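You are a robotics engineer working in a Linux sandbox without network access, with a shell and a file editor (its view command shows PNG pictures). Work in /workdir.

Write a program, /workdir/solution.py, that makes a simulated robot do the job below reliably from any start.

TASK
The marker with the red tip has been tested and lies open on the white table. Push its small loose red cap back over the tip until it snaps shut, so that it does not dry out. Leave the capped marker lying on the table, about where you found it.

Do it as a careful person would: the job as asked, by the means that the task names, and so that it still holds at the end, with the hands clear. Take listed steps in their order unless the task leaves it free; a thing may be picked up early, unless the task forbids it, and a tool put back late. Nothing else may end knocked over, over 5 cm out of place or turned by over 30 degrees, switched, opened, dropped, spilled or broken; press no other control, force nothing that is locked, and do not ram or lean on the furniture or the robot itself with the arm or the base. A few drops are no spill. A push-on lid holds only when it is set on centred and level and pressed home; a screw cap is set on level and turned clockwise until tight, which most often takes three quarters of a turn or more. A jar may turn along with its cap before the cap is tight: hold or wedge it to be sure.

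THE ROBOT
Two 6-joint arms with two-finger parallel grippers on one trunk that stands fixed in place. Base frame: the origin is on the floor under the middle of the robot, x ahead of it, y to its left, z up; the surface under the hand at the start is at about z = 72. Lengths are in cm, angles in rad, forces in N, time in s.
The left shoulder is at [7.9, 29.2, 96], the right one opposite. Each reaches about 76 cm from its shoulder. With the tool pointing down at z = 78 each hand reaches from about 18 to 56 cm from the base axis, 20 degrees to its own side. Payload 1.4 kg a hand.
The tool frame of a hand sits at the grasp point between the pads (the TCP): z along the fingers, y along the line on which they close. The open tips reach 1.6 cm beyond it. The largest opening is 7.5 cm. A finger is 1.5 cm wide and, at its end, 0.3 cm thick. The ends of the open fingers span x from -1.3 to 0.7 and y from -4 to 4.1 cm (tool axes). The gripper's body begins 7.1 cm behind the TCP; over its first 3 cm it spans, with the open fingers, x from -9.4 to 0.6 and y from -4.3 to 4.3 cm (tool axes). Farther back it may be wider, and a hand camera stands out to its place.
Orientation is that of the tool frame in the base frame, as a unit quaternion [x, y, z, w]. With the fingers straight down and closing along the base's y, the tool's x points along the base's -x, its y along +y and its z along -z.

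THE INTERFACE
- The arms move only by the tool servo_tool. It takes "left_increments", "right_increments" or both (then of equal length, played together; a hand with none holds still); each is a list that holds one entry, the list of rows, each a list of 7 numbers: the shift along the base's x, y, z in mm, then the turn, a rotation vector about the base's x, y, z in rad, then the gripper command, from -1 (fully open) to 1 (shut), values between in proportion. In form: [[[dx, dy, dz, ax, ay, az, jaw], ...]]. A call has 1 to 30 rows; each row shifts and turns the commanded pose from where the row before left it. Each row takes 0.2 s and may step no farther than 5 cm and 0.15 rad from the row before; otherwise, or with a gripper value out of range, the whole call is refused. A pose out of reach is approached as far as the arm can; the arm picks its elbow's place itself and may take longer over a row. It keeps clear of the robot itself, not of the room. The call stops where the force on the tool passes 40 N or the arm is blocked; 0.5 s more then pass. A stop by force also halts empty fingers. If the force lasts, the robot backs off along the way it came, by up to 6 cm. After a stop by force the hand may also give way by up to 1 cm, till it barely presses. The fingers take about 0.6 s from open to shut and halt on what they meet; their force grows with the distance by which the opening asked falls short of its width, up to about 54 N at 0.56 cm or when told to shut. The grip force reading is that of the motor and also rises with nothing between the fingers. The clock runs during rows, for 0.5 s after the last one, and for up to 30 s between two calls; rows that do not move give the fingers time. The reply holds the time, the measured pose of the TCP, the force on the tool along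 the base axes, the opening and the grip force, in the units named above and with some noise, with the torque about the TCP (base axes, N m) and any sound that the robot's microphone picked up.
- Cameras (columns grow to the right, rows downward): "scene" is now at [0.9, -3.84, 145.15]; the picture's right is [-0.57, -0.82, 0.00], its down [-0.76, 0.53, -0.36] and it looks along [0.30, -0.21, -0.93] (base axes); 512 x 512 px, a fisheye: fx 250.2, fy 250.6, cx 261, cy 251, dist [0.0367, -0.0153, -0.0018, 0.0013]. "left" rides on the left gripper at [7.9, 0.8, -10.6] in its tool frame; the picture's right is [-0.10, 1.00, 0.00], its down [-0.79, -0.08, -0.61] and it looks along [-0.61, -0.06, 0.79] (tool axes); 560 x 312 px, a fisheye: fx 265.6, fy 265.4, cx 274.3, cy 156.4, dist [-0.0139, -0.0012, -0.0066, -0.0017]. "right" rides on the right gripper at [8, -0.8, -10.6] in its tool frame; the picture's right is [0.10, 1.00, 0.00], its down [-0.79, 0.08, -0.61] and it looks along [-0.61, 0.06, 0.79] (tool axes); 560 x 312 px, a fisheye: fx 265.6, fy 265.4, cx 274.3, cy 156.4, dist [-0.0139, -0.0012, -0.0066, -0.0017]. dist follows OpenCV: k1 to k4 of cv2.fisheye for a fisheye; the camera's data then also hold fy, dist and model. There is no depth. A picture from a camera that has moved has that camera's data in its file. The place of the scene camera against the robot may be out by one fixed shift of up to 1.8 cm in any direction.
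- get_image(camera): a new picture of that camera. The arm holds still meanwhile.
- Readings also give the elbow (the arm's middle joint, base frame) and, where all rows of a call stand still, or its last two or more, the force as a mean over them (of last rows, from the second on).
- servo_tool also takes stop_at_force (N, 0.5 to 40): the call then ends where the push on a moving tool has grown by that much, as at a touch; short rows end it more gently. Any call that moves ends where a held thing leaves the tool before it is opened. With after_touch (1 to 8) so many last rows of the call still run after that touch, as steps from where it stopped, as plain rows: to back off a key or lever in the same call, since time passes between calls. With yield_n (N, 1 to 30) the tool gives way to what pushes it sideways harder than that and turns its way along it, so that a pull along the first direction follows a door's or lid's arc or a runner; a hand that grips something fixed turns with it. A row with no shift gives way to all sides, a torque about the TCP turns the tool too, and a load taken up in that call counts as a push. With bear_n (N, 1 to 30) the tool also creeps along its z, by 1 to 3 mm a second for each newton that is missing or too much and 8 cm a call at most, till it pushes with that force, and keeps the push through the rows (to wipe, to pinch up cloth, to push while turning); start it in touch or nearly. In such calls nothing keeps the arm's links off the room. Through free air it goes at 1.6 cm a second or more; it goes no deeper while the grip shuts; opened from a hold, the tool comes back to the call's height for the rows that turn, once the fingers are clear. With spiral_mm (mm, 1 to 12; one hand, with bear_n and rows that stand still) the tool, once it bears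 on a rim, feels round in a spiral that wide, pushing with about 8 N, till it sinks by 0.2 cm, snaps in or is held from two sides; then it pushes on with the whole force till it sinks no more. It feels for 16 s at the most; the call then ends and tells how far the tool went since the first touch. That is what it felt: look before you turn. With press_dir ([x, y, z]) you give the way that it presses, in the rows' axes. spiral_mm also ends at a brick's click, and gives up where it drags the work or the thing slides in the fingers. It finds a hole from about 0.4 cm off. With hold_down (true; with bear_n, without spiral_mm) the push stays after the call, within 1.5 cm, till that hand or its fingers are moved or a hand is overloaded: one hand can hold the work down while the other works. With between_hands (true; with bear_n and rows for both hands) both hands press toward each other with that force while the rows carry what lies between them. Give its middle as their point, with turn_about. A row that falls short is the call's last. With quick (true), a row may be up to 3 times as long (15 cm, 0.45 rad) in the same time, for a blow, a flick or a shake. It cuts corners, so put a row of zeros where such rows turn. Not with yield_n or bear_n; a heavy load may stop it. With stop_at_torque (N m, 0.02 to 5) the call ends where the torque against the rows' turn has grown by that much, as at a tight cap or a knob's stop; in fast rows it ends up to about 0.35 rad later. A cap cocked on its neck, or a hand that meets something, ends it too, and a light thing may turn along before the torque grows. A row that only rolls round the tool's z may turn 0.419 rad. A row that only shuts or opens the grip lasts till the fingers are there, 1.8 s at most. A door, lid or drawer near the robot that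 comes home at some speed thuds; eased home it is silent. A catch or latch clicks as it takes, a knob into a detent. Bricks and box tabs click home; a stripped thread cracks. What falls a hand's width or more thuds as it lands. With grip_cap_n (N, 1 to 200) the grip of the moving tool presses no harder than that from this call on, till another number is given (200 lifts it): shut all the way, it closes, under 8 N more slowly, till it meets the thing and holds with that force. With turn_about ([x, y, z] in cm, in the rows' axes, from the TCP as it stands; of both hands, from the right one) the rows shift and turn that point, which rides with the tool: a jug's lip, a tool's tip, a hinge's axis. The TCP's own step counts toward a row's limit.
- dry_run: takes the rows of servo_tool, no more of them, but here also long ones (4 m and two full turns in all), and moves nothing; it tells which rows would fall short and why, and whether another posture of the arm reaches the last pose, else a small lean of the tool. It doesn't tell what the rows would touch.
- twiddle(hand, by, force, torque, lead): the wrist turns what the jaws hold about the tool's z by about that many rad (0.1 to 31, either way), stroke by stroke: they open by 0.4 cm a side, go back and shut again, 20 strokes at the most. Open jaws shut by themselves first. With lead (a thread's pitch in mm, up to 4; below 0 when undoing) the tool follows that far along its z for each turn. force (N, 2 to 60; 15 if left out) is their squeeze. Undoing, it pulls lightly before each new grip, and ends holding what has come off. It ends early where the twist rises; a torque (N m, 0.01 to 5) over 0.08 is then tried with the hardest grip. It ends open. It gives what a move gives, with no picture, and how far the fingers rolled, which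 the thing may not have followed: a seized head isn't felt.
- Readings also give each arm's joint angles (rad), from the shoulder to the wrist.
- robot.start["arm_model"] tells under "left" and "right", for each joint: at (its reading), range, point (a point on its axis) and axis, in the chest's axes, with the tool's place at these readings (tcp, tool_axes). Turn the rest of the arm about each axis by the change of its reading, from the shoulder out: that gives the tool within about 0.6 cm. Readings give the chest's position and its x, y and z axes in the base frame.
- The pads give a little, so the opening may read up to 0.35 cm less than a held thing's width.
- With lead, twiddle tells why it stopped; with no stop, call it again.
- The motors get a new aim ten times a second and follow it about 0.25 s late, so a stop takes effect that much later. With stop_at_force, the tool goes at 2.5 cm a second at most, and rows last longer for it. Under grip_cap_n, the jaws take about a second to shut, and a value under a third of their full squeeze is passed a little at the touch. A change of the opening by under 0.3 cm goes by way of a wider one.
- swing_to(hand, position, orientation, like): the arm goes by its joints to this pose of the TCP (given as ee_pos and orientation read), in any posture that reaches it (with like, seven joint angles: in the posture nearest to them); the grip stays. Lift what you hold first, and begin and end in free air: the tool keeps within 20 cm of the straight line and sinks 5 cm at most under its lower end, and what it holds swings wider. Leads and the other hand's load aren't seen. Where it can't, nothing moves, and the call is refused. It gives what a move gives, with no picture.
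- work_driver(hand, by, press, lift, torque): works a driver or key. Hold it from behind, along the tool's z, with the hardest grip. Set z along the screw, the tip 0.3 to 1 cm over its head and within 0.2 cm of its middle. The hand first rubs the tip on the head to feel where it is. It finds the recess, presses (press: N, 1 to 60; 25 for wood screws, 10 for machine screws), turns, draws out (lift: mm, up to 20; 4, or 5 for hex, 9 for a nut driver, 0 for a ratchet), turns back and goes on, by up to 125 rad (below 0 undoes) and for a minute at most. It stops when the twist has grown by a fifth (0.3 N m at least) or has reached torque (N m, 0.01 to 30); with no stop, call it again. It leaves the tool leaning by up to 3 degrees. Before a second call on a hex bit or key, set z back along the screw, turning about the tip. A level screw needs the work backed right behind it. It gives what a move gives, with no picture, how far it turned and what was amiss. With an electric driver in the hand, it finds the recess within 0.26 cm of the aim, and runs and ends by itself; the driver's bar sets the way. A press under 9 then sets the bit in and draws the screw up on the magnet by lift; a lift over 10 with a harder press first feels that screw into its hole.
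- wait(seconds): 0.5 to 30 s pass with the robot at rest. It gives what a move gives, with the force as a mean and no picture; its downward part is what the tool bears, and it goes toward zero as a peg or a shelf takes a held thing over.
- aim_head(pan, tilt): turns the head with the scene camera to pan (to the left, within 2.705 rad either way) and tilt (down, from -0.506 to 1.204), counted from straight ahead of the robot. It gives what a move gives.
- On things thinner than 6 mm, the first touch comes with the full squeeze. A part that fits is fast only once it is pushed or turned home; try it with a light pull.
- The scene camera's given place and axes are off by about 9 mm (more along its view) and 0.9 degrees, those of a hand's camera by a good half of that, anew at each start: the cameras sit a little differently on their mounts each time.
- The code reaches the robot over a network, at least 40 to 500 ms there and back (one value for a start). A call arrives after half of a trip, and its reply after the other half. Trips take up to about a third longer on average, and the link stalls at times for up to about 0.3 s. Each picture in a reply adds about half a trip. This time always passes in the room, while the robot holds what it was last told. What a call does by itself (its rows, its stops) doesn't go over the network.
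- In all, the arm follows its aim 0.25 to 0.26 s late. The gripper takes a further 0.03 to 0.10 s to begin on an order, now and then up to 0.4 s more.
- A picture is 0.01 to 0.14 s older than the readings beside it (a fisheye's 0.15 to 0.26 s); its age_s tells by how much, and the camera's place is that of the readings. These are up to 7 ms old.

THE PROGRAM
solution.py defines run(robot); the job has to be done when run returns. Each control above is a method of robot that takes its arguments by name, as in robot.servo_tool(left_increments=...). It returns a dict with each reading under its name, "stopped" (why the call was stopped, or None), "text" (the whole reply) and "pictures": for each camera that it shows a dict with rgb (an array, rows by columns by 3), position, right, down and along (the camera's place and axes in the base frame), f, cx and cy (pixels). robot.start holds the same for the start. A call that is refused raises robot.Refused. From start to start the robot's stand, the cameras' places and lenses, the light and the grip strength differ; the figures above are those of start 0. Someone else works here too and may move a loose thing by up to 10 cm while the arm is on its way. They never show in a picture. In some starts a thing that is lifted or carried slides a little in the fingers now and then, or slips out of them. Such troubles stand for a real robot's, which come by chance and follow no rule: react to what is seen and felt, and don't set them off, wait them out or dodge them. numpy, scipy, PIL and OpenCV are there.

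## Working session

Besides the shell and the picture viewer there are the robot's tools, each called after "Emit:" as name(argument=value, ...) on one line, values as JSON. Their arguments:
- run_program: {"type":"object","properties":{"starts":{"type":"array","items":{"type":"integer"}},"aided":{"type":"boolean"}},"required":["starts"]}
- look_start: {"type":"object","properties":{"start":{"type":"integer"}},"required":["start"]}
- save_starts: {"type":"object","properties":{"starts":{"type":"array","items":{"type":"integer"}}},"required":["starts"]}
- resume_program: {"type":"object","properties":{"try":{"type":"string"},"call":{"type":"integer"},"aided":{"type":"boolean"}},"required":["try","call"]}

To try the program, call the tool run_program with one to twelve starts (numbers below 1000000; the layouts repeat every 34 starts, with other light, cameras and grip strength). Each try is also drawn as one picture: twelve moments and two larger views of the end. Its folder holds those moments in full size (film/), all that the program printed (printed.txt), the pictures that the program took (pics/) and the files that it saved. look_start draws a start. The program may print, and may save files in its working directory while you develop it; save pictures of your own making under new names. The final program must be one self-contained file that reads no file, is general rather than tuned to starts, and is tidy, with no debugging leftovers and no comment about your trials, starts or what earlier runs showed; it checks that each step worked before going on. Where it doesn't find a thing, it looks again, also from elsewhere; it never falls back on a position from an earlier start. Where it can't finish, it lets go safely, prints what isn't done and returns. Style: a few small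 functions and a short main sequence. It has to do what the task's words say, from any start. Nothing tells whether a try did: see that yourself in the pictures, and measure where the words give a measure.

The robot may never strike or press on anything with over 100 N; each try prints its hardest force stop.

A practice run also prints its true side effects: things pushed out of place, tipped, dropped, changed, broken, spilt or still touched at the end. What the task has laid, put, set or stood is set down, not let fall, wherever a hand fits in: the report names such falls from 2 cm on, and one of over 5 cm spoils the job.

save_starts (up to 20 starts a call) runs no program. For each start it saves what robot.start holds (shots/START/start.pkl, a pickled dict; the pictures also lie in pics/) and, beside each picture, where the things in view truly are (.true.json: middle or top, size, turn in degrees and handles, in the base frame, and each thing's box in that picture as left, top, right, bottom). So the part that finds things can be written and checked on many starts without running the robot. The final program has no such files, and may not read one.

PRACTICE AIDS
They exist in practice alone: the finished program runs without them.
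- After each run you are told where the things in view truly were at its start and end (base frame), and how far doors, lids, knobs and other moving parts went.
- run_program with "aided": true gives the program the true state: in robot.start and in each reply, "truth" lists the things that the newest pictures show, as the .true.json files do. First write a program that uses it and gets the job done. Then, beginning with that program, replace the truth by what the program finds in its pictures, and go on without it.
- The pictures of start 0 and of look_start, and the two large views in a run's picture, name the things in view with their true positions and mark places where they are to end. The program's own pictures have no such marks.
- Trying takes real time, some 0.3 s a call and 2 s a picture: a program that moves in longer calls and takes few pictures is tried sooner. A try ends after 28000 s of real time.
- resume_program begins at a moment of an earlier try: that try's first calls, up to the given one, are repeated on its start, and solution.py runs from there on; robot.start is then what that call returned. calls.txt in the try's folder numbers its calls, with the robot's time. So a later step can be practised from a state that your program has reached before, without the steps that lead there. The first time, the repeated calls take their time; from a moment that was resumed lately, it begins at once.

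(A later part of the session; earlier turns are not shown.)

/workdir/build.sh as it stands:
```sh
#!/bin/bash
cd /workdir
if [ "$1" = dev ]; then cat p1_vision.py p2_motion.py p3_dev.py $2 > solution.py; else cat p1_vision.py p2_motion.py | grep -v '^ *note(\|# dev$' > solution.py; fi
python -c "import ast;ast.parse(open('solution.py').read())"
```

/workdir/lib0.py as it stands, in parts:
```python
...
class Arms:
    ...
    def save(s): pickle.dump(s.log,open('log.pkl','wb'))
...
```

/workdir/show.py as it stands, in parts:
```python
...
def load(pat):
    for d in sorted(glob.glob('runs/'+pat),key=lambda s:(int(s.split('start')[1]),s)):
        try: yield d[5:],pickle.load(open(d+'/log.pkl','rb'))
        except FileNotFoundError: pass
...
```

Emit:
run_program(starts=[41020,129033,236714,318845,402566,471207,530988,609419,688130,759261,846702,925343])

```text
start 41020: the program ran to its end; ended at 122 s after 103 calls; force stops 0; side effects: none; picture: runs/036_start41020/film.png
truly, at the start (base frame, cm): marker middle [31.4, -10.0, 72.8], turned -90.0 degrees; marker cap middle [38.0, 4.0, 73.7], turned -90.0 degrees; refill pot cap middle [40.5, -27.5, 77.2], turned -2.0 degrees; ruler middle [38.8, 24.0, 72.1], turned -88.0 degrees; ink refill pot middle [40.5, -27.5, 74.8], turned -2.0 degrees; refill pot cap middle [41.0, -35.5, 77.2], turned -16.0 degrees; ink refill pot middle [41.0, -35.5, 74.8], turned -16.0 degrees; refill pot cap middle [40.0, -43.5, 77.2], turned -32.0 degrees; ink refill pot middle [40.0, -43.5, 74.8], turned -32.0 degrees; paper strip middle [63.1, 22.6, 72.4], its own corners [[48.2, 27.2, 72.0], [48.3, 17.9, 73.8], [78.0, 18.2, 73.3], [77.9, 27.6, 72.0]], 100% lying open
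truly, at the end (base frame, cm): marker middle [31.4, -9.6, 72.8], turned -91.0 degrees; marker cap middle [25.8, -9.5, 72.9], turned 88.0 degrees; ruler middle [38.8, 24.0, 72.1], turned -88.0 degrees; refill pot cap middle [40.5, -27.5, 77.2], turned -2.0 degrees; ink refill pot middle [40.5, -27.5, 74.8], turned -2.0 degrees; refill pot cap middle [41.0, -35.5, 77.2], turned -16.0 degrees; ink refill pot middle [41.0, -35.5, 74.8], turned -16.0 degrees; paper strip middle [63.1, 22.6, 72.4], its own corners [[48.2, 27.2, 72.0], [48.3, 17.9, 73.8], [78.0, 18.2, 73.3], [77.9, 27.6, 72.0]], 100% lying open; refill pot cap middle [40.0, -43.5, 77.2], turned -32.0 degrees; ink refill pot middle [40.0, -43.5, 74.8], turned -32.0 degrees; marker cap middle [37.8, 51.8, 73.2], turned 178.0 degrees; marker cap middle [44.1, 51.8, 73.2], turned 2.0 degrees; marker middle [40.8, 56.7, 73.1], turned -2.0 degrees; tray of untested markers middle [42.5, 57.0, 72.7], turned -90.0 degrees; marker middle [37.8, 57.3, 73.1], turned 178.0 degrees
The marker is capped and lies where it was found.

start 129033: the program ran to its end; ended at 118 s after 112 calls; force stops 0; side effects: none; picture: runs/036_start129033/film.png
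truly, at the start (base frame, cm): marker middle [41.4, -10.0, 72.8], turned -90.0 degrees; ink refill pot middle [50.5, -27.5, 74.8], turned -2.0 degrees; refill pot cap middle [51.0, -35.5, 77.2], turned -16.0 degrees; marker cap middle [48.0, 4.0, 73.7], turned -90.0 degrees; ink refill pot middle [51.0, -35.5, 74.8], turned -16.0 degrees; refill pot cap middle [50.0, -43.5, 77.2], turned -32.0 degrees; ink refill pot middle [50.0, -43.5, 74.8], turned -32.0 degrees; ruler middle [48.8, 24.0, 72.1], turned -88.0 degrees
truly, at the end (base frame, cm): marker middle [41.3, -9.7, 72.8], turned -89.0 degrees; marker cap middle [35.7, -9.9, 72.9], turned 91.0 degrees; refill pot cap middle [50.5, -27.5, 77.2], turned -2.0 degrees; ink refill pot middle [50.5, -27.5, 74.8], turned -2.0 degrees; ruler middle [48.8, 24.0, 72.1], turned -88.0 degrees; refill pot cap middle [51.0, -35.5, 77.2], turned -16.0 degrees; ink refill pot middle [51.0, -35.5, 74.8], turned -16.0 degrees; refill pot cap middle [50.0, -43.5, 77.2], turned -32.0 degrees; ink refill pot middle [50.0, -43.5, 74.8], turned -32.0 degrees; marker cap middle [47.8, 51.8, 73.2], turned 178.0 degrees; paper strip middle [73.1, 22.6, 72.4], its own corners [[58.2, 27.2, 72.0], [58.3, 17.9, 73.8], [88.0, 18.2, 73.3], [87.9, 27.6, 72.0]], 100% lying open; marker cap middle [54.1, 51.8, 73.2], turned 2.0 degrees
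The marker is capped and lies where it was found.

start 236714: the program ran to its end; ended at 137 s after 110 calls; force stops 0; side effects: none; picture: runs/036_start236714/film.png
truly, at the start (base frame, cm): marker middle [36.4, -15.0, 72.8], turned -90.0 degrees; marker cap middle [43.0, -1.0, 73.7], turned -90.0 degrees; refill pot cap middle [45.5, -32.5, 77.2], turned -2.0 degrees; ink refill pot middle [45.5, -32.5, 74.8], turned -2.0 degrees; ruler middle [43.8, 19.0, 72.1], turned -88.0 degrees; refill pot cap middle [46.0, -40.5, 77.2], turned -16.0 degrees; ink refill pot middle [46.0, -40.5, 74.8], turned -16.0 degrees; refill pot cap middle [45.0, -48.5, 77.2], turned -32.0 degrees; ink refill pot middle [45.0, -48.5, 74.8], turned -32.0 degrees; paper strip middle [68.1, 17.6, 72.4], its own corners [[53.2, 22.2, 72.0], [53.3, 12.9, 73.8], [83.0, 13.2, 73.3], [82.9, 22.6, 72.0]], 100% lying open
truly, at the end (base frame, cm): marker middle [36.5, -15.2, 72.8], turned -91.0 degrees; marker cap middle [30.9, -15.1, 72.9], turned 89.0 degrees; refill pot cap middle [45.5, -32.5, 77.2], turned -2.0 degrees; ink refill pot middle [45.5, -32.5, 74.8], turned -2.0 degrees; ruler middle [43.8, 19.0, 72.1], turned -88.0 degrees; refill pot cap middle [46.0, -40.5, 77.2], turned -16.0 degrees; ink refill pot middle [46.0, -40.5, 74.8], turned -16.0 degrees; refill pot cap middle [45.0, -48.5, 77.2], turned -32.0 degrees; ink refill pot middle [45.0, -48.5, 74.8], turned -32.0 degrees; marker cap middle [42.8, 46.8, 73.2], turned 178.0 degrees; marker cap middle [49.1, 46.8, 73.2], turned 2.0 degrees; paper strip middle [68.1, 17.6, 72.4], its own corners [[53.2, 22.2, 72.0], [53.3, 12.9, 73.8], [83.0, 13.2, 73.3], [82.9, 22.6, 72.0]],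 100% lying open; marker middle [45.8, 51.7, 73.1], turned -2.0 degrees; marker middle [42.8, 52.3, 73.1], turned 178.0 degrees; tray of untested markers middle [47.5, 52.0, 72.7], turned -90.0 degrees; marker middle [49.1, 52.3, 73.1], turned 2.0 degrees
The marker is capped and lies where it was found.

start 318845: the program ran to its end; ended at 115 s after 105 calls; force stops 0; side effects: none; picture: runs/036_start318845/film.png
truly, at the start (base frame, cm): marker middle [41.4, -10.0, 72.8], turned -90.0 degrees; marker cap middle [48.0, 4.0, 73.7], turned -90.0 degrees; ruler middle [48.8, 24.0, 72.1], turned -88.0 degrees; refill pot cap middle [50.0, -43.5, 77.2], turned -32.0 degrees; ink refill pot middle [50.0, -43.5, 74.8], turned -32.0 degrees; refill pot cap middle [51.0, -35.5, 77.2], turned -16.0 degrees; ink refill pot middle [51.0, -35.5, 74.8], turned -16.0 degrees; refill pot cap middle [50.5, -27.5, 77.2], turned -2.0 degrees; ink refill pot middle [50.5, -27.5, 74.8], turned -2.0 degrees; paper strip middle [73.1, 22.6, 72.4], its own corners [[58.2, 27.2, 72.0], [58.3, 17.9, 73.8], [88.0, 18.2, 73.3], [87.9, 27.6, 72.0]], 100% lying open; marker cap middle [47.8, 51.8, 73.2], turned 178.0 degrees
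truly, at the end (base frame, cm): marker middle [41.5, -9.9, 72.8], turned -90.0 degrees; marker cap middle [36.0, -9.9, 72.9], turned 89.0 degrees; refill pot cap middle [50.5, -27.5, 77.2], turned -2.0 degrees; ink refill pot middle [50.5, -27.5, 74.8], turned -2.0 degrees; ruler middle [48.8, 24.0, 72.1], turned -88.0 degrees; refill pot cap middle [51.0, -35.5, 77.2], turned -16.0 degrees; ink refill pot middle [51.0, -35.5, 74.8], turned -16.0 degrees; refill pot cap middle [50.0, -43.5, 77.2], turned -32.0 degrees; ink refill pot middle [50.0, -43.5, 74.8], turned -32.0 degrees; marker cap middle [54.1, 51.8, 73.2], turned 2.0 degrees; paper strip middle [73.1, 22.6, 72.4], its own corners [[58.2, 27.2, 72.0], [58.3, 17.9, 73.8], [88.0, 18.2, 73.3], [87.9, 27.6, 72.0]], 100% lying open
The marker is capped and lies where it was found.

start 402566: the program ran to its end; ended at 121 s after 109 calls; force stops 0; side effects: none; picture: runs/036_start402566/film.png
truly, at the start (base frame, cm): marker middle [36.4, -15.0, 72.8], turned -90.0 degrees; refill pot cap middle [45.5, -32.5, 77.2], turned -2.0 degrees; ink refill pot middle [45.5, -32.5, 74.8], turned -2.0 degrees; refill pot cap middle [46.0, -40.5, 77.2], turned -16.0 degrees; ink refill pot middle [46.0, -40.5, 74.8], turned -16.0 degrees; marker cap middle [43.0, -1.0, 73.7], turned -90.0 degrees; refill pot cap middle [45.0, -48.5, 77.2], turned -32.0 degrees; ruler middle [43.8, 19.0, 72.1], turned -88.0 degrees; ink refill pot middle [45.0, -48.5, 74.8], turned -32.0 degrees
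truly, at the end (base frame, cm): marker middle [36.2, -15.3, 72.8], turned -90.0 degrees; marker cap middle [30.6, -15.3, 72.9], turned 89.0 degrees; refill pot cap middle [45.5, -32.5, 77.2], turned -2.0 degrees; ink refill pot middle [45.5, -32.5, 74.8], turned -2.0 degrees; ruler middle [43.8, 19.0, 72.1], turned -88.0 degrees; refill pot cap middle [46.0, -40.5, 77.2], turned -16.0 degrees; ink refill pot middle [46.0, -40.5, 74.8], turned -16.0 degrees; refill pot cap middle [45.0, -48.5, 77.2], turned -32.0 degrees; ink refill pot middle [45.0, -48.5, 74.8], turned -32.0 degrees; marker cap middle [49.1, 46.8, 73.2], turned 2.0 degrees; paper strip middle [68.1, 17.6, 72.4], its own corners [[53.2, 22.2, 72.0], [53.3, 12.9, 73.8], [83.0, 13.2, 73.3], [82.9, 22.6, 72.0]], 100% lying open; marker middle [45.8, 51.7, 73.1], turned -2.0 degrees; marker middle [42.8, 52.3, 73.1], turned 178.0 degrees; tray of untested markers middle [47.5, 52.0, 72.7], turned -90.0 degrees; marker middle [49.1, 52.3, 73.1], turned 2.0 degrees
The marker is capped and lies where it was found.

start 471207: the program ran to its end; ended at 115 s after 109 calls; force stops 0; side effects: none; picture: runs/036_start471207/film.png
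truly, at the start (base frame, cm): marker middle [36.4, -10.0, 72.8], turned -90.0 degrees; marker cap middle [43.0, 4.0, 73.7], turned -90.0 degrees; refill pot cap middle [45.5, -27.5, 77.2], turned -2.0 degrees; ink refill pot middle [45.5, -27.5, 74.8], turned -2.0 degrees; ruler middle [43.8, 24.0, 72.1], turned -88.0 degrees; refill pot cap middle [46.0, -35.5, 77.2], turned -16.0 degrees; ink refill pot middle [46.0, -35.5, 74.8], turned -16.0 degrees; refill pot cap middle [45.0, -43.5, 77.2], turned -32.0 degrees; ink refill pot middle [45.0, -43.5, 74.8], turned -32.0 degrees; paper strip middle [68.1, 22.6, 72.4], its own corners [[53.2, 27.2, 72.0], [53.3, 17.9, 73.8], [83.0, 18.2, 73.3], [82.9, 27.6, 72.0]], 100% lying open; marker cap middle [42.8, 51.8, 73.2], turned 178.0 degrees
truly, at the end (base frame, cm): marker middle [36.3, -10.3, 72.8], turned -90.0 degrees; marker cap middle [30.8, -10.3, 72.9], turned 90.0 degrees; refill pot cap middle [45.5, -27.5, 77.2], turned -2.0 degrees; ink refill pot middle [45.5, -27.5, 74.8], turned -2.0 degrees; ruler middle [43.8, 24.0, 72.1], turned -88.0 degrees; refill pot cap middle [46.0, -35.5, 77.2], turned -16.0 degrees; ink refill pot middle [46.0, -35.5, 74.8], turned -16.0 degrees; refill pot cap middle [45.0, -43.5, 77.2], turned -32.0 degrees; ink refill pot middle [45.0, -43.5, 74.8], turned -32.0 degrees; paper strip middle [68.1, 22.6, 72.4], its own corners [[53.2, 27.2, 72.0], [53.3, 17.9, 73.8], [83.0, 18.2, 73.3], [82.9, 27.6, 72.0]], 100% lying open; marker cap middle [49.1, 51.8, 73.2], turned 2.0 degrees
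The marker is capped and lies where it was found.

start 530988: the program ran to its end; ended at 105 s after 92 calls; force stops 0; side effects: none; picture: runs/036_start530988/film.png
truly, at the start (base frame, cm): marker middle [36.4, -15.0, 72.8], turned -90.0 degrees; refill pot cap middle [45.5, -32.5, 77.2], turned -2.0 degrees; ink refill pot middle [45.5, -32.5, 74.8], turned -2.0 degrees; marker cap middle [43.0, -1.0, 73.7], turned -90.0 degrees; refill pot cap middle [46.0, -40.5, 77.2], turned -16.0 degrees; ink refill pot middle [46.0, -40.5, 74.8], turned -16.0 degrees; ruler middle [43.8, 19.0, 72.1], turned -88.0 degrees; refill pot cap middle [45.0, -48.5, 77.2], turned -32.0 degrees; ink refill pot middle [45.0, -48.5, 74.8], turned -32.0 degrees
truly, at the end (base frame, cm): marker middle [36.4, -16.0, 72.8], turned -90.0 degrees; marker cap middle [30.8, -16.0, 72.9], turned 90.0 degrees; refill pot cap middle [45.5, -32.5, 77.2], turned -2.0 degrees; ink refill pot middle [45.5, -32.5, 74.8], turned -2.0 degrees; ruler middle [43.8, 19.0, 72.1], turned -88.0 degrees; refill pot cap middle [46.0, -40.5, 77.2], turned -16.0 degrees; ink refill pot middle [46.0, -40.5, 74.8], turned -16.0 degrees; refill pot cap middle [45.0, -48.5, 77.2], turned -32.0 degrees; ink refill pot middle [45.0, -48.5, 74.8], turned -32.0 degrees; marker cap middle [42.8, 46.8, 73.2], turned 178.0 degrees; marker cap middle [49.1, 46.8, 73.2], turned 2.0 degrees; paper strip middle [68.1, 17.6, 72.4], its own corners [[53.2, 22.2, 72.0], [53.3, 12.9, 73.8], [83.0, 13.2, 73.3], [82.9, 22.6, 72.0]], 100% lying open; marker middle [45.8, 51.7, 73.1], turned -2.0 degrees; marker middle [42.8, 52.3, 73.1], turned 178.0 degrees; tray of untested markers middle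 [47.5, 52.0, 72.7], turned -90.0 degrees; marker middle [49.1, 52.3, 73.1], turned 2.0 degrees
The marker is capped and lies where it was found.

start 609419: the program ran to its end; ended at 119 s after 107 calls; force stops 0; side effects: none; picture: runs/036_start609419/film.png
truly, at the start (base frame, cm): marker middle [41.4, -10.0, 72.8], turned -90.0 degrees; refill pot cap middle [50.5, -27.5, 77.2], turned -2.0 degrees; marker cap middle [48.0, 4.0, 73.7], turned -90.0 degrees; ink refill pot middle [50.5, -27.5, 74.8], turned -2.0 degrees; refill pot cap middle [51.0, -35.5, 77.2], turned -16.0 degrees; ink refill pot middle [51.0, -35.5, 74.8], turned -16.0 degrees; ruler middle [48.8, 24.0, 72.1], turned -88.0 degrees; refill pot cap middle [50.0, -43.5, 77.2], turned -32.0 degrees; ink refill pot middle [50.0, -43.5, 74.8], turned -32.0 degrees
truly, at the end (base frame, cm): marker middle [41.6, -9.7, 72.8], turned -91.0 degrees; marker cap middle [36.1, -9.6, 72.9], turned 88.0 degrees; refill pot cap middle [50.5, -27.5, 77.2], turned -2.0 degrees; ink refill pot middle [50.5, -27.5, 74.8], turned -2.0 degrees; ruler middle [48.8, 24.0, 72.1], turned -88.0 degrees; refill pot cap middle [51.0, -35.5, 77.2], turned -16.0 degrees; ink refill pot middle [51.0, -35.5, 74.8], turned -16.0 degrees; refill pot cap middle [50.0, -43.5, 77.2], turned -32.0 degrees; ink refill pot middle [50.0, -43.5, 74.8], turned -32.0 degrees; paper strip middle [73.1, 22.6, 72.4], its own corners [[58.2, 27.2, 72.0], [58.3, 17.9, 73.8], [88.0, 18.2, 73.3], [87.9, 27.6, 72.0]], 100% lying open; marker cap middle [54.1, 51.8, 73.2], turned 2.0 degrees
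The marker is capped and lies where it was found.

start 688130: the program ran to its end; ended at 132 s after 110 calls; force stops 0; side effects: none; picture: runs/036_start688130/film.png
truly, at the start (base frame, cm): marker middle [31.4, -10.0, 72.8], turned -90.0 degrees; refill pot cap middle [40.5, -27.5, 77.2], turned -2.0 degrees; ink refill pot middle [40.5, -27.5, 74.8], turned -2.0 degrees; marker cap middle [38.0, 4.0, 73.7], turned -90.0 degrees; refill pot cap middle [41.0, -35.5, 77.2], turned -16.0 degrees; ink refill pot middle [41.0, -35.5, 74.8], turned -16.0 degrees; ruler middle [38.8, 24.0, 72.1], turned -88.0 degrees; refill pot cap middle [40.0, -43.5, 77.2], turned -32.0 degrees; ink refill pot middle [40.0, -43.5, 74.8], turned -32.0 degrees; paper strip middle [63.1, 22.6, 72.4], its own corners [[48.2, 27.2, 72.0], [48.3, 17.9, 73.8], [78.0, 18.2, 73.3], [77.9, 27.6, 72.0]], 100% lying open
truly, at the end (base frame, cm): marker middle [31.4, -9.8, 72.8], turned -89.0 degrees; marker cap middle [25.9, -9.9, 72.9], turned 90.0 degrees; ruler middle [38.8, 24.0, 72.1], turned -88.0 degrees; refill pot cap middle [40.5, -27.5, 77.2], turned -2.0 degrees; ink refill pot middle [40.5, -27.5, 74.8], turned -2.0 degrees; refill pot cap middle [41.0, -35.5, 77.2], turned -16.0 degrees; ink refill pot middle [41.0, -35.5, 74.8], turned -16.0 degrees; refill pot cap middle [40.0, -43.5, 77.2], turned -32.0 degrees; paper strip middle [63.1, 22.6, 72.4], its own corners [[48.2, 27.2, 72.0], [48.3, 17.9, 73.8], [78.0, 18.2, 73.3], [77.9, 27.6, 72.0]], 100% lying open; ink refill pot middle [40.0, -43.5, 74.8], turned -32.0 degrees; marker cap middle [37.8, 51.8, 73.2], turned 178.0 degrees; marker cap middle [44.1, 51.8, 73.2], turned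 2.0 degrees; marker middle [40.8, 56.7, 73.1], turned -2.0 degrees
The marker is capped and lies where it was found.

start 759261: the program ran to its end; ended at 118 s after 108 calls; force stops 0; side effects: none; picture: runs/036_start759261/film.png
truly, at the start (base frame, cm): marker middle [41.4, -10.0, 72.8], turned -90.0 degrees; marker cap middle [48.0, 4.0, 73.7], turned -90.0 degrees; ruler middle [48.8, 24.0, 72.1], turned -88.0 degrees; refill pot cap middle [50.5, -27.5, 77.2], turned -2.0 degrees; ink refill pot middle [50.5, -27.5, 74.8], turned -2.0 degrees; refill pot cap middle [51.0, -35.5, 77.2], turned -16.0 degrees; ink refill pot middle [51.0, -35.5, 74.8], turned -16.0 degrees; refill pot cap middle [50.0, -43.5, 77.2], turned -32.0 degrees; ink refill pot middle [50.0, -43.5, 74.8], turned -32.0 degrees; paper strip middle [73.1, 22.6, 72.4], its own corners [[58.2, 27.2, 72.0], [58.3, 17.9, 73.8], [88.0, 18.2, 73.3], [87.9, 27.6, 72.0]], 100% lying open; marker cap middle [47.8, 51.8, 73.2], turned 178.0 degrees
truly, at the end (base frame, cm): marker middle [41.1, -10.7, 72.8], turned -91.0 degrees; marker cap middle [35.6, -10.5, 72.9], turned 88.0 degrees; refill pot cap middle [50.5, -27.5, 77.2], turned -2.0 degrees; ink refill pot middle [50.5, -27.5, 74.8], turned -2.0 degrees; ruler middle [48.8, 24.0, 72.1], turned -88.0 degrees; refill pot cap middle [51.0, -35.5, 77.2], turned -16.0 degrees; ink refill pot middle [51.0, -35.5, 74.8], turned -16.0 degrees; refill pot cap middle [50.0, -43.5, 77.2], turned -32.0 degrees; ink refill pot middle [50.0, -43.5, 74.8], turned -32.0 degrees; marker cap middle [47.8, 51.8, 73.2], turned 178.0 degrees; marker cap middle [54.1, 51.8, 73.2], turned 2.0 degrees; paper strip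 middle [73.1, 22.6, 72.4], its own corners [[58.2, 27.2, 72.0], [58.3, 17.9, 73.8], [88.0, 18.2, 73.3], [87.9, 27.6, 72.0]], 100% lying open
The marker is capped and lies where it was found.

start 846702: the program ran to its end; ended at 118 s after 112 calls; force stops 0; side effects: none; picture: runs/036_start846702/film.png
truly, at the start (base frame, cm): marker middle [31.4, -10.0, 72.8], turned -90.0 degrees; refill pot cap middle [40.5, -27.5, 77.2], turned -2.0 degrees; ink refill pot middle [40.5, -27.5, 74.8], turned -2.0 degrees; refill pot cap middle [41.0, -35.5, 77.2], turned -16.0 degrees; ink refill pot middle [41.0, -35.5, 74.8], turned -16.0 degrees; marker cap middle [38.0, 4.0, 73.7], turned -90.0 degrees; refill pot cap middle [40.0, -43.5, 77.2], turned -32.0 degrees; ink refill pot middle [40.0, -43.5, 74.8], turned -32.0 degrees; ruler middle [38.8, 24.0, 72.1], turned -88.0 degrees; marker cap middle [79.6, -3.5, 84.6], turned -44.0 degrees
truly, at the end (base frame, cm): marker middle [31.3, -10.1, 72.8], turned -90.0 degrees; marker cap middle [25.8, -10.1, 72.9], turned 89.0 degrees; ruler middle [38.8, 24.0, 72.1], turned -88.0 degrees; refill pot cap middle [40.5, -27.5, 77.2], turned -2.0 degrees; ink refill pot middle [40.5, -27.5, 74.8], turned -2.0 degrees; refill pot cap middle [41.0, -35.5, 77.2], turned -16.0 degrees; ink refill pot middle [41.0, -35.5, 74.8], turned -16.0 degrees; refill pot cap middle [40.0, -43.5, 77.2], turned -32.0 degrees; ink refill pot middle [40.0, -43.5, 74.8], turned -32.0 degrees; paper strip middle [63.1, 22.6, 72.4], its own corners [[48.2, 27.2, 72.0], [48.3, 17.9, 73.8], [78.0, 18.2, 73.3], [77.9, 27.6, 72.0]], 100% lying open; marker cap middle [37.8, 51.8, 73.2], turned 178.0 degrees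; marker cap middle [44.1, 51.8, 73.2], turned 2.0 degrees; marker middle [40.8, 56.7, 73.1], turned -2.0 degrees
The marker is capped and lies where it was found.

start 925343: the program ran to its end; ended at 201 s after 146 calls; force stops 0; side effects: none; picture: runs/036_start925343/film.png
truly, at the start (base frame, cm): marker middle [41.4, -10.0, 72.8], turned -90.0 degrees; refill pot cap middle [50.5, -27.5, 77.2], turned -2.0 degrees; marker cap middle [48.0, 4.0, 73.7], turned -90.0 degrees; ink refill pot middle [50.5, -27.5, 74.8], turned -2.0 degrees; refill pot cap middle [51.0, -35.5, 77.2], turned -16.0 degrees; ink refill pot middle [51.0, -35.5, 74.8], turned -16.0 degrees; ruler middle [48.8, 24.0, 72.1], turned -88.0 degrees; refill pot cap middle [50.0, -43.5, 77.2], turned -32.0 degrees; ink refill pot middle [50.0, -43.5, 74.8], turned -32.0 degrees
truly, at the end (base frame, cm): marker middle [41.8, -9.6, 72.8], turned -89.0 degrees; marker cap middle [36.2, -9.6, 72.9], turned 90.0 degrees; refill pot cap middle [50.5, -27.5, 77.2], turned -2.0 degrees; ink refill pot middle [50.5, -27.5, 74.8], turned -2.0 degrees; ruler middle [48.8, 24.0, 72.1], turned -88.0 degrees; refill pot cap middle [51.0, -35.5, 77.2], turned -16.0 degrees; ink refill pot middle [51.0, -35.5, 74.8], turned -16.0 degrees; refill pot cap middle [50.0, -43.5, 77.2], turned -32.0 degrees; ink refill pot middle [50.0, -43.5, 74.8], turned -32.0 degrees; marker cap middle [47.8, 51.8, 73.2], turned 178.0 degrees; paper strip middle [73.1, 22.6, 72.4], its own corners [[58.2, 27.2, 72.0], [58.3, 17.9, 73.8], [88.0, 18.2, 73.3], [87.9, 27.6, 72.0]], 100% lying open
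The marker is capped and lies where it was found.
```

```bash
cd /workdir; awk '{printf "%s%s ", ($4=="get_image"?"P":"m"), ""}' runs/036_start925343/calls.txt; echo; awk '{printf "%s%s ", ($4=="get_image"?"P":"m"), ""}' runs/036_start846702/calls.txt; echo; ls runs/036_start925343/pics | grep png | tr '\n' ' '; python - <<'E'
from PIL import Image, ImageDraw
import glob,os
fs=sorted(glob.glob('/workdir/runs/036_start925343/pics/*.png'))[3:]
W,H=280,156
n=len(fs); cols=5; rows=(n+cols-1)//cols
M=Image.new('RGB',(cols*W,rows*H))
for i,f in enumerate(fs):
    im=Image.open(f).convert('RGB').resize((W,H)); ImageDraw.Draw(im).text((2,2),os.path.basename(f),fill=(255,255,0)); M.paste(im,((i%cols)*W,(i//cols)*H))
M.save('/tmp/m.png'); print(n)
E
```

```text
m m P m P m m P m m m m m m m P m P m m P m m m m m P P m m m P m m m m P m P m m P m P P m m m m P m m m m m P m m m P m m m m P m m m m m P m m P m m m m P m m m m m P m m m P m m m m P m m m P m m m P m m m P m m m P m m m m m m m m m m m m m m m m m m m m m m m m m m m m m m m m m m m P 
m m P m P m m P m m m m m m P m P m m P m m m m m P P m m m m P m m P m P m m P m m P P m m m m P m m m m m P m m m P m m m m P m m m m m P m m P m m m m m P m m m P m m m P m m m P m m m P m m m m m m m m m m m m m m m m P 
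000_left.png 000_right.png 000_scene.png 003_left.png 006_left.png 009_left.png 020_right.png 022_right.png 026_right.png 034_right.png 035_left.png 040_left.png 046_right.png 048_right.png 052_right.png 054_right.png 055_right.png 061_left.png 068_left.png 073_right.png 079_left.png 086_left.png 090_right.png 096_left.png 103_left.png 108_right.png 114_right.png 118_right.png 123_right.png 127_right.png 132_right.png 175_right.png 29
```

View /tmp/m.png

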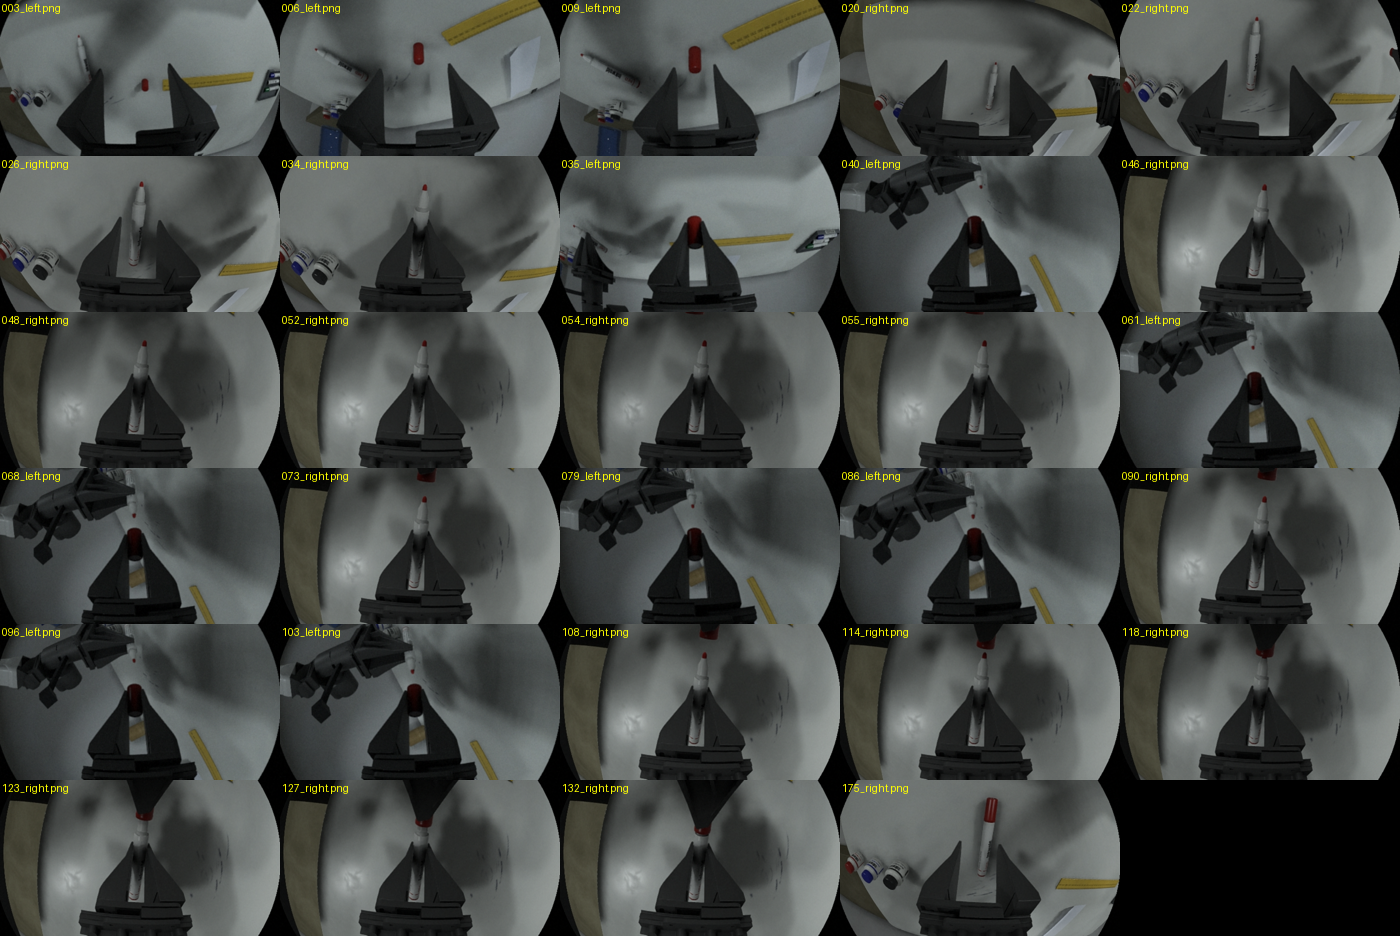

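```bash
cd /workdir; python - <<'E'
import glob
for f in sorted(glob.glob('runs/03[456]_start*/calls.txt')):
    s=''.join('P' if 'get_image' in l else 'm' for l in open(f))
    print(f.split('/')[1][9:], len(s.split('P')[-2]), end=' | ')
E
./build.sh dev
```

```text
64300 17 | 64301 15 | 64302 17 | 64303 15 | 64304 17 | 64305 16 | 64306 16 | 64307 34 | 64308 17 | 64309 35 | 64310 35 | 64311 16 | 150077 17 | 263918 18 | 345672 17 | 498123 17 | 555557 16 | 620904 17 | 734811 17 | 777001 15 | 812345 16 | 88013 16 | 903210 18 | 999998 16 | 129033 17 | 236714 18 | 318845 17 | 402566 17 | 41020 16 | 471207 16 | 530988 16 | 609419 17 | 688130 17 | 759261 16 | 846702 16 | 925343 35 | 
```

Emit:
run_program(starts=[925343,31007], aided=true)

```text
start 925343: the program ran to its end; ended at 155 s after 113 calls; force stops 0; side effects: none; picture: runs/037_start925343/film.png
truly, at the start (base frame, cm): marker middle [41.4, -10.0, 72.8], turned -90.0 degrees; refill pot cap middle [50.5, -27.5, 77.2], turned -2.0 degrees; marker cap middle [48.0, 4.0, 73.7], turned -90.0 degrees; ink refill pot middle [50.5, -27.5, 74.8], turned -2.0 degrees; refill pot cap middle [51.0, -35.5, 77.2], turned -16.0 degrees; ink refill pot middle [51.0, -35.5, 74.8], turned -16.0 degrees; ruler middle [48.8, 24.0, 72.1], turned -88.0 degrees; refill pot cap middle [50.0, -43.5, 77.2], turned -32.0 degrees; ink refill pot middle [50.0, -43.5, 74.8], turned -32.0 degrees
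truly, at the end (base frame, cm): marker middle [41.6, -9.4, 72.8], turned -89.0 degrees; marker cap middle [36.0, -9.5, 72.9], turned 90.0 degrees; refill pot cap middle [50.5, -27.5, 77.2], turned -2.0 degrees; ink refill pot middle [50.5, -27.5, 74.8], turned -2.0 degrees; ruler middle [48.8, 24.0, 72.1], turned -88.0 degrees; refill pot cap middle [51.0, -35.5, 77.2], turned -16.0 degrees; ink refill pot middle [51.0, -35.5, 74.8], turned -16.0 degrees; refill pot cap middle [50.0, -43.5, 77.2], turned -32.0 degrees; ink refill pot middle [50.0, -43.5, 74.8], turned -32.0 degrees; marker cap middle [47.8, 51.8, 73.2], turned 178.0 degrees; paper strip middle [73.1, 22.6, 72.4], its own corners [[58.2, 27.2, 72.0], [58.3, 17.9, 73.8], [88.0, 18.2, 73.3], [87.9, 27.6, 72.0]], 100% lying open
The marker is capped and lies where it was found.

start 31007: the program ran to its end; ended at 141 s after 115 calls; force stops 0; side effects: none; picture: runs/037_start31007/film.png
truly, at the start (base frame, cm): marker middle [41.4, -10.0, 72.8], turned -90.0 degrees; marker cap middle [48.0, 4.0, 73.7], turned -90.0 degrees; refill pot cap middle [50.5, -27.5, 77.2], turned -2.0 degrees; ruler middle [48.8, 24.0, 72.1], turned -88.0 degrees; ink refill pot middle [50.5, -27.5, 74.8], turned -2.0 degrees; refill pot cap middle [51.0, -35.5, 77.2], turned -16.0 degrees; ink refill pot middle [51.0, -35.5, 74.8], turned -16.0 degrees; refill pot cap middle [50.0, -43.5, 77.2], turned -32.0 degrees; ink refill pot middle [50.0, -43.5, 74.8], turned -32.0 degrees
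truly, at the end (base frame, cm): marker middle [41.4, -9.8, 72.8], turned -89.0 degrees; marker cap middle [35.9, -9.9, 72.9], turned 90.0 degrees; refill pot cap middle [50.5, -27.5, 77.2], turned -2.0 degrees; ink refill pot middle [50.5, -27.5, 74.8], turned -2.0 degrees; ruler middle [48.8, 24.0, 72.1], turned -88.0 degrees; refill pot cap middle [51.0, -35.5, 77.2], turned -16.0 degrees; ink refill pot middle [51.0, -35.5, 74.8], turned -16.0 degrees; refill pot cap middle [50.0, -43.5, 77.2], turned -32.0 degrees; ink refill pot middle [50.0, -43.5, 74.8], turned -32.0 degrees; paper strip middle [73.1, 22.6, 72.4], its own corners [[58.2, 27.2, 72.0], [58.3, 17.9, 73.8], [88.0, 18.2, 73.3], [87.9, 27.6, 72.0]], 100% lying open
The marker is capped and lies where it was found.
```

```bash
cd /workdir; grep -n "line \|slide \|pushed\|rock\|heard" runs/031_start31007/notes.txt | cut -c1-170; python - <<'E'
import pickle,numpy as np
np.set_printoptions(precision=2,suppress=True,linewidth=200)
import sys
sys.path.insert(0,'/workdir')
import clean_v4 as S
for run in ('031_start31007','037_start31007'):
    L=pickle.load(open(f'runs/{run}/log.pkl','rb'))
    print(run)
    for i,r in enumerate(L):
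        if 'press_home' in r['tag']:
            print(i,'L',np.array(r['left_ee_pos'])@S.FRAME,'R',np.array(r['right_ee_pos'])@S.FRAME,'FL',np.array(r['left_contact_force'])@S.FRAME,'FR',np.array(r['right_contact_force'])@S.FRAME,r['left_grip_width'],r['right_grip_width'])
E
python - <<'E'
from PIL import Image, ImageDraw
import glob,os
runs=['034_start64307','034_start64309','034_start64310','036_start925343','034_start64300','034_start64301','034_start64302','034_start64303']
M=Image.new('RGB',(8*180,3*300))
for i,r in enumerate(runs):
    fs=sorted(glob.glob(f'/workdir/runs/{r}/pics/*_right.png'))
    for j,f in enumerate([fs[-6],fs[-3],fs[-2]]):
        im=Image.open(f).convert('RGB').crop((250,10,310,130)).resize((150,300),Image.BICUBIC).point(lambda v:min(255,int(255*(v/255)**0.7))); ImageDraw.Draw(im).text((2,2),r[9:],fill=(255,255,0)); M.paste(im,(i*180,j*300))
M.save('/tmp/m.png')
E
```

```text
100:62 line offset=[ 1.61 -0.19  0.17] mis=[1.63 0.3  0.79] yaw=1.62 pitch=-2.21 drift=-1.95
134:78 line offset=[ 1.41  0.01 -0.06] mis=[1.64 0.26 0.74] yaw=-0.93 pitch=0.22 drift=-2.18
141:82 slide seen=1.0 offset=[0.72 0.04 0.11] change=[0.01 0.02 0.  ]
148:86 slide seen=1.0 offset=[ 0.04 -0.1   0.18] change=[ 0.04 -0.05  0.  ]
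155:90 slide seen=1.0 offset=[-0.75  0.05 -0.15] change=[ 0.04 -0.05  0.  ]
162:94 slide seen=1.0 offset=[-1.35  0.03  0.06] change=[ 0.06 -0.04  0.  ]
169:98 slide seen=1.0 offset=[-2.11 -0.01  0.07] change=[ 0.06 -0.02  0.  ]
170:110 pushed over=3.26 snapped=0.0 offset=[-2.63  0.16  0.37]
171:111 rock step=1.0 snapped=0.0 offset=[-2.65  0.18  0.41]
172:112 rock step=2.0 snapped=0.0 offset=[-2.64  0.17  0.4 ]
173:113 rock step=3.0 snapped=0.0 offset=[-2.63  0.19  0.4 ]
174:114 rock step=4.0 snapped=0.0 offset=[-2.61  0.2   0.4 ]
175:115 rock step=5.0 snapped=0.0 offset=[-2.62  0.19  0.41]
176:116 rock step=6.0 snapped=0.0 offset=[-2.67  0.17  0.44]
177:117 rock step=7.0 snapped=0.0 offset=[-2.68  0.15  0.47]
178:118 rock step=8.0 snapped=0.0 offset=[-2.58  0.15  0.42]
179:119 rock step=9.0 snapped=0.0 offset=[-2.55  0.22  0.4 ]
180:120 rock step=10.0 snapped=0.0 offset=[-2.56  0.25  0.38]
181:121 rock step=11.0 snapped=0.0 offset=[-2.69  0.23  0.44]
182:122 put_cap_on/press_home/shift_mouth/shift ['heard: snap'] None 
183:122 rock step=12.0 snapped=1.0 offset=[-2.71  0.14  0.57]
031_start31007
98 L [ 20.19 -35.42  78.19] R [ 17.08 -35.67  79.43] FL [3.84 0.63 1.96] FR [-1.69 -2.17 -1.75] 1.52 1.43
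99 L [ 19.94 -35.47  78.23] R [ 16.91 -35.7   79.43] FL [4.4  1.64 1.04] FR [-1.35 -2.79 -0.14] 1.52 1.43
100 L [ 19.68 -35.49  78.25] R [ 16.75 -35.71  79.46] FL [4.68 0.57 1.35] FR [-2.08 -1.58 -1.02] 1.52 1.43
101 L [ 19.43 -35.58  78.23] R [ 16.54 -35.8   79.44] FL [5.24 0.74 2.19] FR [-2.63 -2.36  0.01] 1.52 1.43
102 L [ 19.19 -35.58  78.21] R [ 16.36 -35.85  79.46] FL [6.89 1.17 1.31] FR [-2.64 -2.34 -0.75] 1.52 1.43
103 L [ 18.92 -35.68  78.21] R [ 16.11 -35.93  79.46] FL [6.02 1.62 1.6 ] FR [-3.66 -2.63  0.93] 1.52 1.43
104 L [ 18.61 -35.72  78.18] R [ 15.84 -35.98  79.45] FL [8.04 1.68 0.99] FR [-3.8  -1.47 -0.11] 1.52 1.43
105 L [ 18.3  -35.78  78.2 ] R [ 15.56 -36.04  79.45] FL [7.01 0.53 1.47] FR [-4.24 -1.53  0.21] 1.52 1.43
106 L [ 18.01 -35.78  78.17] R [ 15.32 -36.09  79.46] FL [8.66 1.88 0.48] FR [-4.75 -2.13  0.23] 1.52 1.43
107 L [ 17.89 -35.77  78.17] R [ 15.21 -36.08  79.46] FL [9.83 1.46 1.04] FR [-4.98 -1.38  0.  ] 1.52 1.43
108 L [ 17.62 -35.84  78.15] R [ 14.96 -36.15  79.48] FL [9.35 0.9  0.61] FR [-5.37 -1.93 -0.25] 1.52 1.43
109 L [ 17.36 -35.92  78.12] R [ 14.73 -36.24  79.47] FL [10.39  0.92  1.12] FR [-6.32 -0.41  0.19] 1.52 1.43
110 L [ 17.21 -35.91  78.16] R [ 14.61 -36.28  79.51] FL [ 5.74 -0.01  0.3 ] FR [-6.6  -1.79  0.21] 1.52 1.43
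111 L [ 17.15 -35.9   78.14] R [ 14.56 -36.27  79.5 ] FL [ 6.71  0.22 -1.92] FR [-7.08 -1.91 -0.01] 1.52 1.43
112 L [ 17.06 -35.91  78.15] R [ 14.45 -36.26  79.47] FL [ 7.2   1.   -0.38] FR [-6.48 -2.02 -0.62] 1.52 1.43
113 L [ 17.1  -35.95  78.16] R [ 14.46 -36.25  79.47] FL [7.58 2.61 0.88] FR [-5.4  -1.78  0.09] 1.52 1.43
114 L [ 17.1  -36.    78.09] R [ 14.46 -36.24  79.47] FL [7.71 1.26 2.03] FR [-6.3  -1.22 -0.48] 1.52 1.43
115 L [ 17.02 -35.98  78.02] R [ 14.45 -36.28  79.48] FL [ 6.01 -1.44  2.05] FR [-5.67 -1.9   0.32] 1.52 1.43
116 L [ 16.91 -35.86  78.  ] R [ 14.37 -36.3   79.44] FL [ 3.95 -2.76 -1.29] FR [-5.96 -1.87  0.9 ] 1.52 1.43
117 L [ 17.03 -35.78  78.18] R [ 14.41 -36.29  79.44] FL [ 5.24  0.32 -2.44] FR [-6.27 -1.12 -0.5 ] 1.52 1.43
118 L [ 17.04 -35.94  78.32] R [ 14.38 -36.33  79.46] FL [ 6.98  1.05 -1.38] FR [-6.53 -1.53 -0.05] 1.52 1.43
119 L [ 17.16 -36.12  78.28] R [ 14.47 -36.31  79.49] FL [7.7  1.73 0.71] FR [-5.79 -1.19  0.83] 1.52 1.43
120 L [ 17.   -36.2   78.02] R [ 14.42 -36.29  79.48] FL [6.08 0.67 1.58] FR [-6.02 -1.56 -0.17] 1.52 1.43
121 L [ 16.99 -35.94  77.94] R [ 14.46 -36.22  79.48] FL [ 6.03 -1.59  0.72] FR [-6.73  0.22 -0.61] 1.52 1.43
122 L [ 19.58 -35.63  77.75] R [ 16.62 -35.75  79.31] FL [-3.39 -0.37 -1.4 ] FR [-0.39 -1.34 -1.7 ] 1.52 1.43
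037_start31007
100 L [ 20.15 -35.51  78.11] R [ 17.05 -35.76  79.5 ] FL [4.77 0.57 1.53] FR [-1.93 -0.12 -0.64] 1.52 1.43
101 L [ 19.9  -35.56  78.13] R [ 16.9  -35.75  79.48] FL [4.01 0.2  2.1 ] FR [-1.06  0.06 -0.83] 1.52 1.43
102 L [ 19.68 -35.61  78.13] R [ 16.77 -35.84  79.51] FL [4.97 0.78 1.1 ] FR [-0.66 -0.75 -0.69] 1.52 1.43
103 L [ 19.39 -35.6   78.22] R [ 16.59 -35.85  79.52] FL [5.   1.32 1.31] FR [-2.53 -0.42  0.96] 1.52 1.43
104 L [ 19.57 -35.73  78.21] R [ 16.66 -35.81  79.53] FL [-1.86 -1.35  0.54] FR [-1.35 -0.57 -0.58] 1.52 1.43
```

View /tmp/m.png

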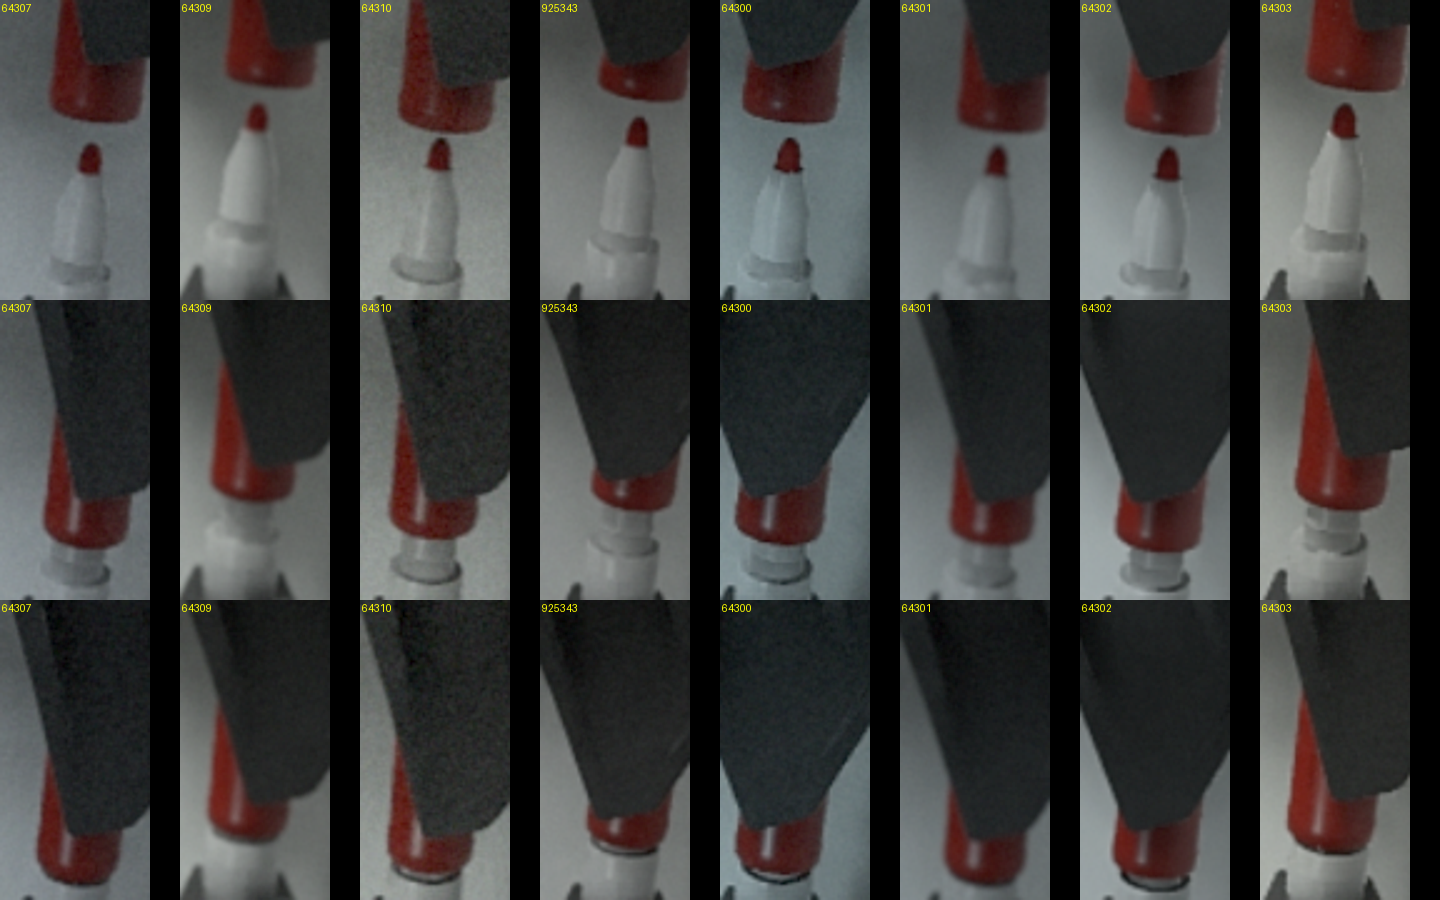

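```bash
cd /workdir; python - <<'E'
for r in ['034_start64307','034_start64309','034_start64310','036_start925343','034_start64300']:
    L=open(f'runs/{r}/calls.txt').read().split('\n')
    P=[l for l in L if 'get_image' in l]
    n=int(P[-2].split()[0])
    print(r,P[-2],[l.split()[1] for l in L[n:n+28]])
import pickle,glob,numpy as np
L=pickle.load(open('runs/037_start31007/log.pkl','rb'))
p=[r for r in L if 'slide_on' in r['tag'] and 'T' in r]
print(p[-1]['T'])
out=[]
for f in sorted(glob.glob('runs/03[0-7]_*/log.pkl'))+sorted(glob.glob('runs/02[0-9]_*/log.pkl')):
    try: L=pickle.load(open(f,'rb'))
    except Exception as e: continue
    p=[r for r in L if 'slide_on' in r['tag'] and r.get('T')]
    if len(p)>=5:
        n=sum('press_home' in r['tag'] and 'call' in r for r in L)
        print(f.split('/')[1],[(r['T']['m']['tilt'],r['T']['c']['tilt']) for r in p[-5:]],n)
E
```

```text
034_start64307 86 87.7 s get_image ['89.2', '90.8', '92.2', '93.6', '95.0', '96.4', '97.9', '99.3', '100.7', '102.1', '103.5', '104.5', '105.6', '106.6', '107.6', '108.6', '109.6', '110.7', '111.7', '112.7', '113.7', '114.7', '115.8', '118.8', '120.4', '122.8', '126.0', '129.0']
034_start64309 94 89.9 s get_image ['91.3', '92.7', '94.1', '95.5', '96.9', '98.3', '99.7', '101.0', '102.4', '103.8', '105.2', '106.6', '107.5', '108.5', '109.5', '110.5', '111.5', '112.5', '113.5', '114.5', '115.4', '116.4', '117.4', '118.4', '121.3', '123.1', '125.5', '128.7']
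034_start64310 88 86.1 s get_image ['87.6', '89.0', '90.4', '91.8', '93.3', '94.7', '96.2', '97.5', '99.1', '100.5', '101.8', '103.2', '104.2', '105.2', '106.2', '107.2', '108.2', '109.2', '110.2', '111.2', '112.2', '113.2', '114.2', '115.2', '118.2', '119.8', '122.1', '125.3']
036_start925343 110 138.1 s get_image ['140.0', '141.7', '143.4', '145.1', '146.7', '148.4', '150.1', '151.8', '153.4', '155.1', '156.8', '158.5', '159.8', '161.0', '162.4', '163.6', '164.9', '166.2', '167.5', '168.7', '170.1', '171.4', '172.6', '173.9', '177.2', '179.1', '181.7', '185.0']Traceback (most recent call last):
  File "<stdin>", line 5, in <module>
IndexError: list index out of range
```

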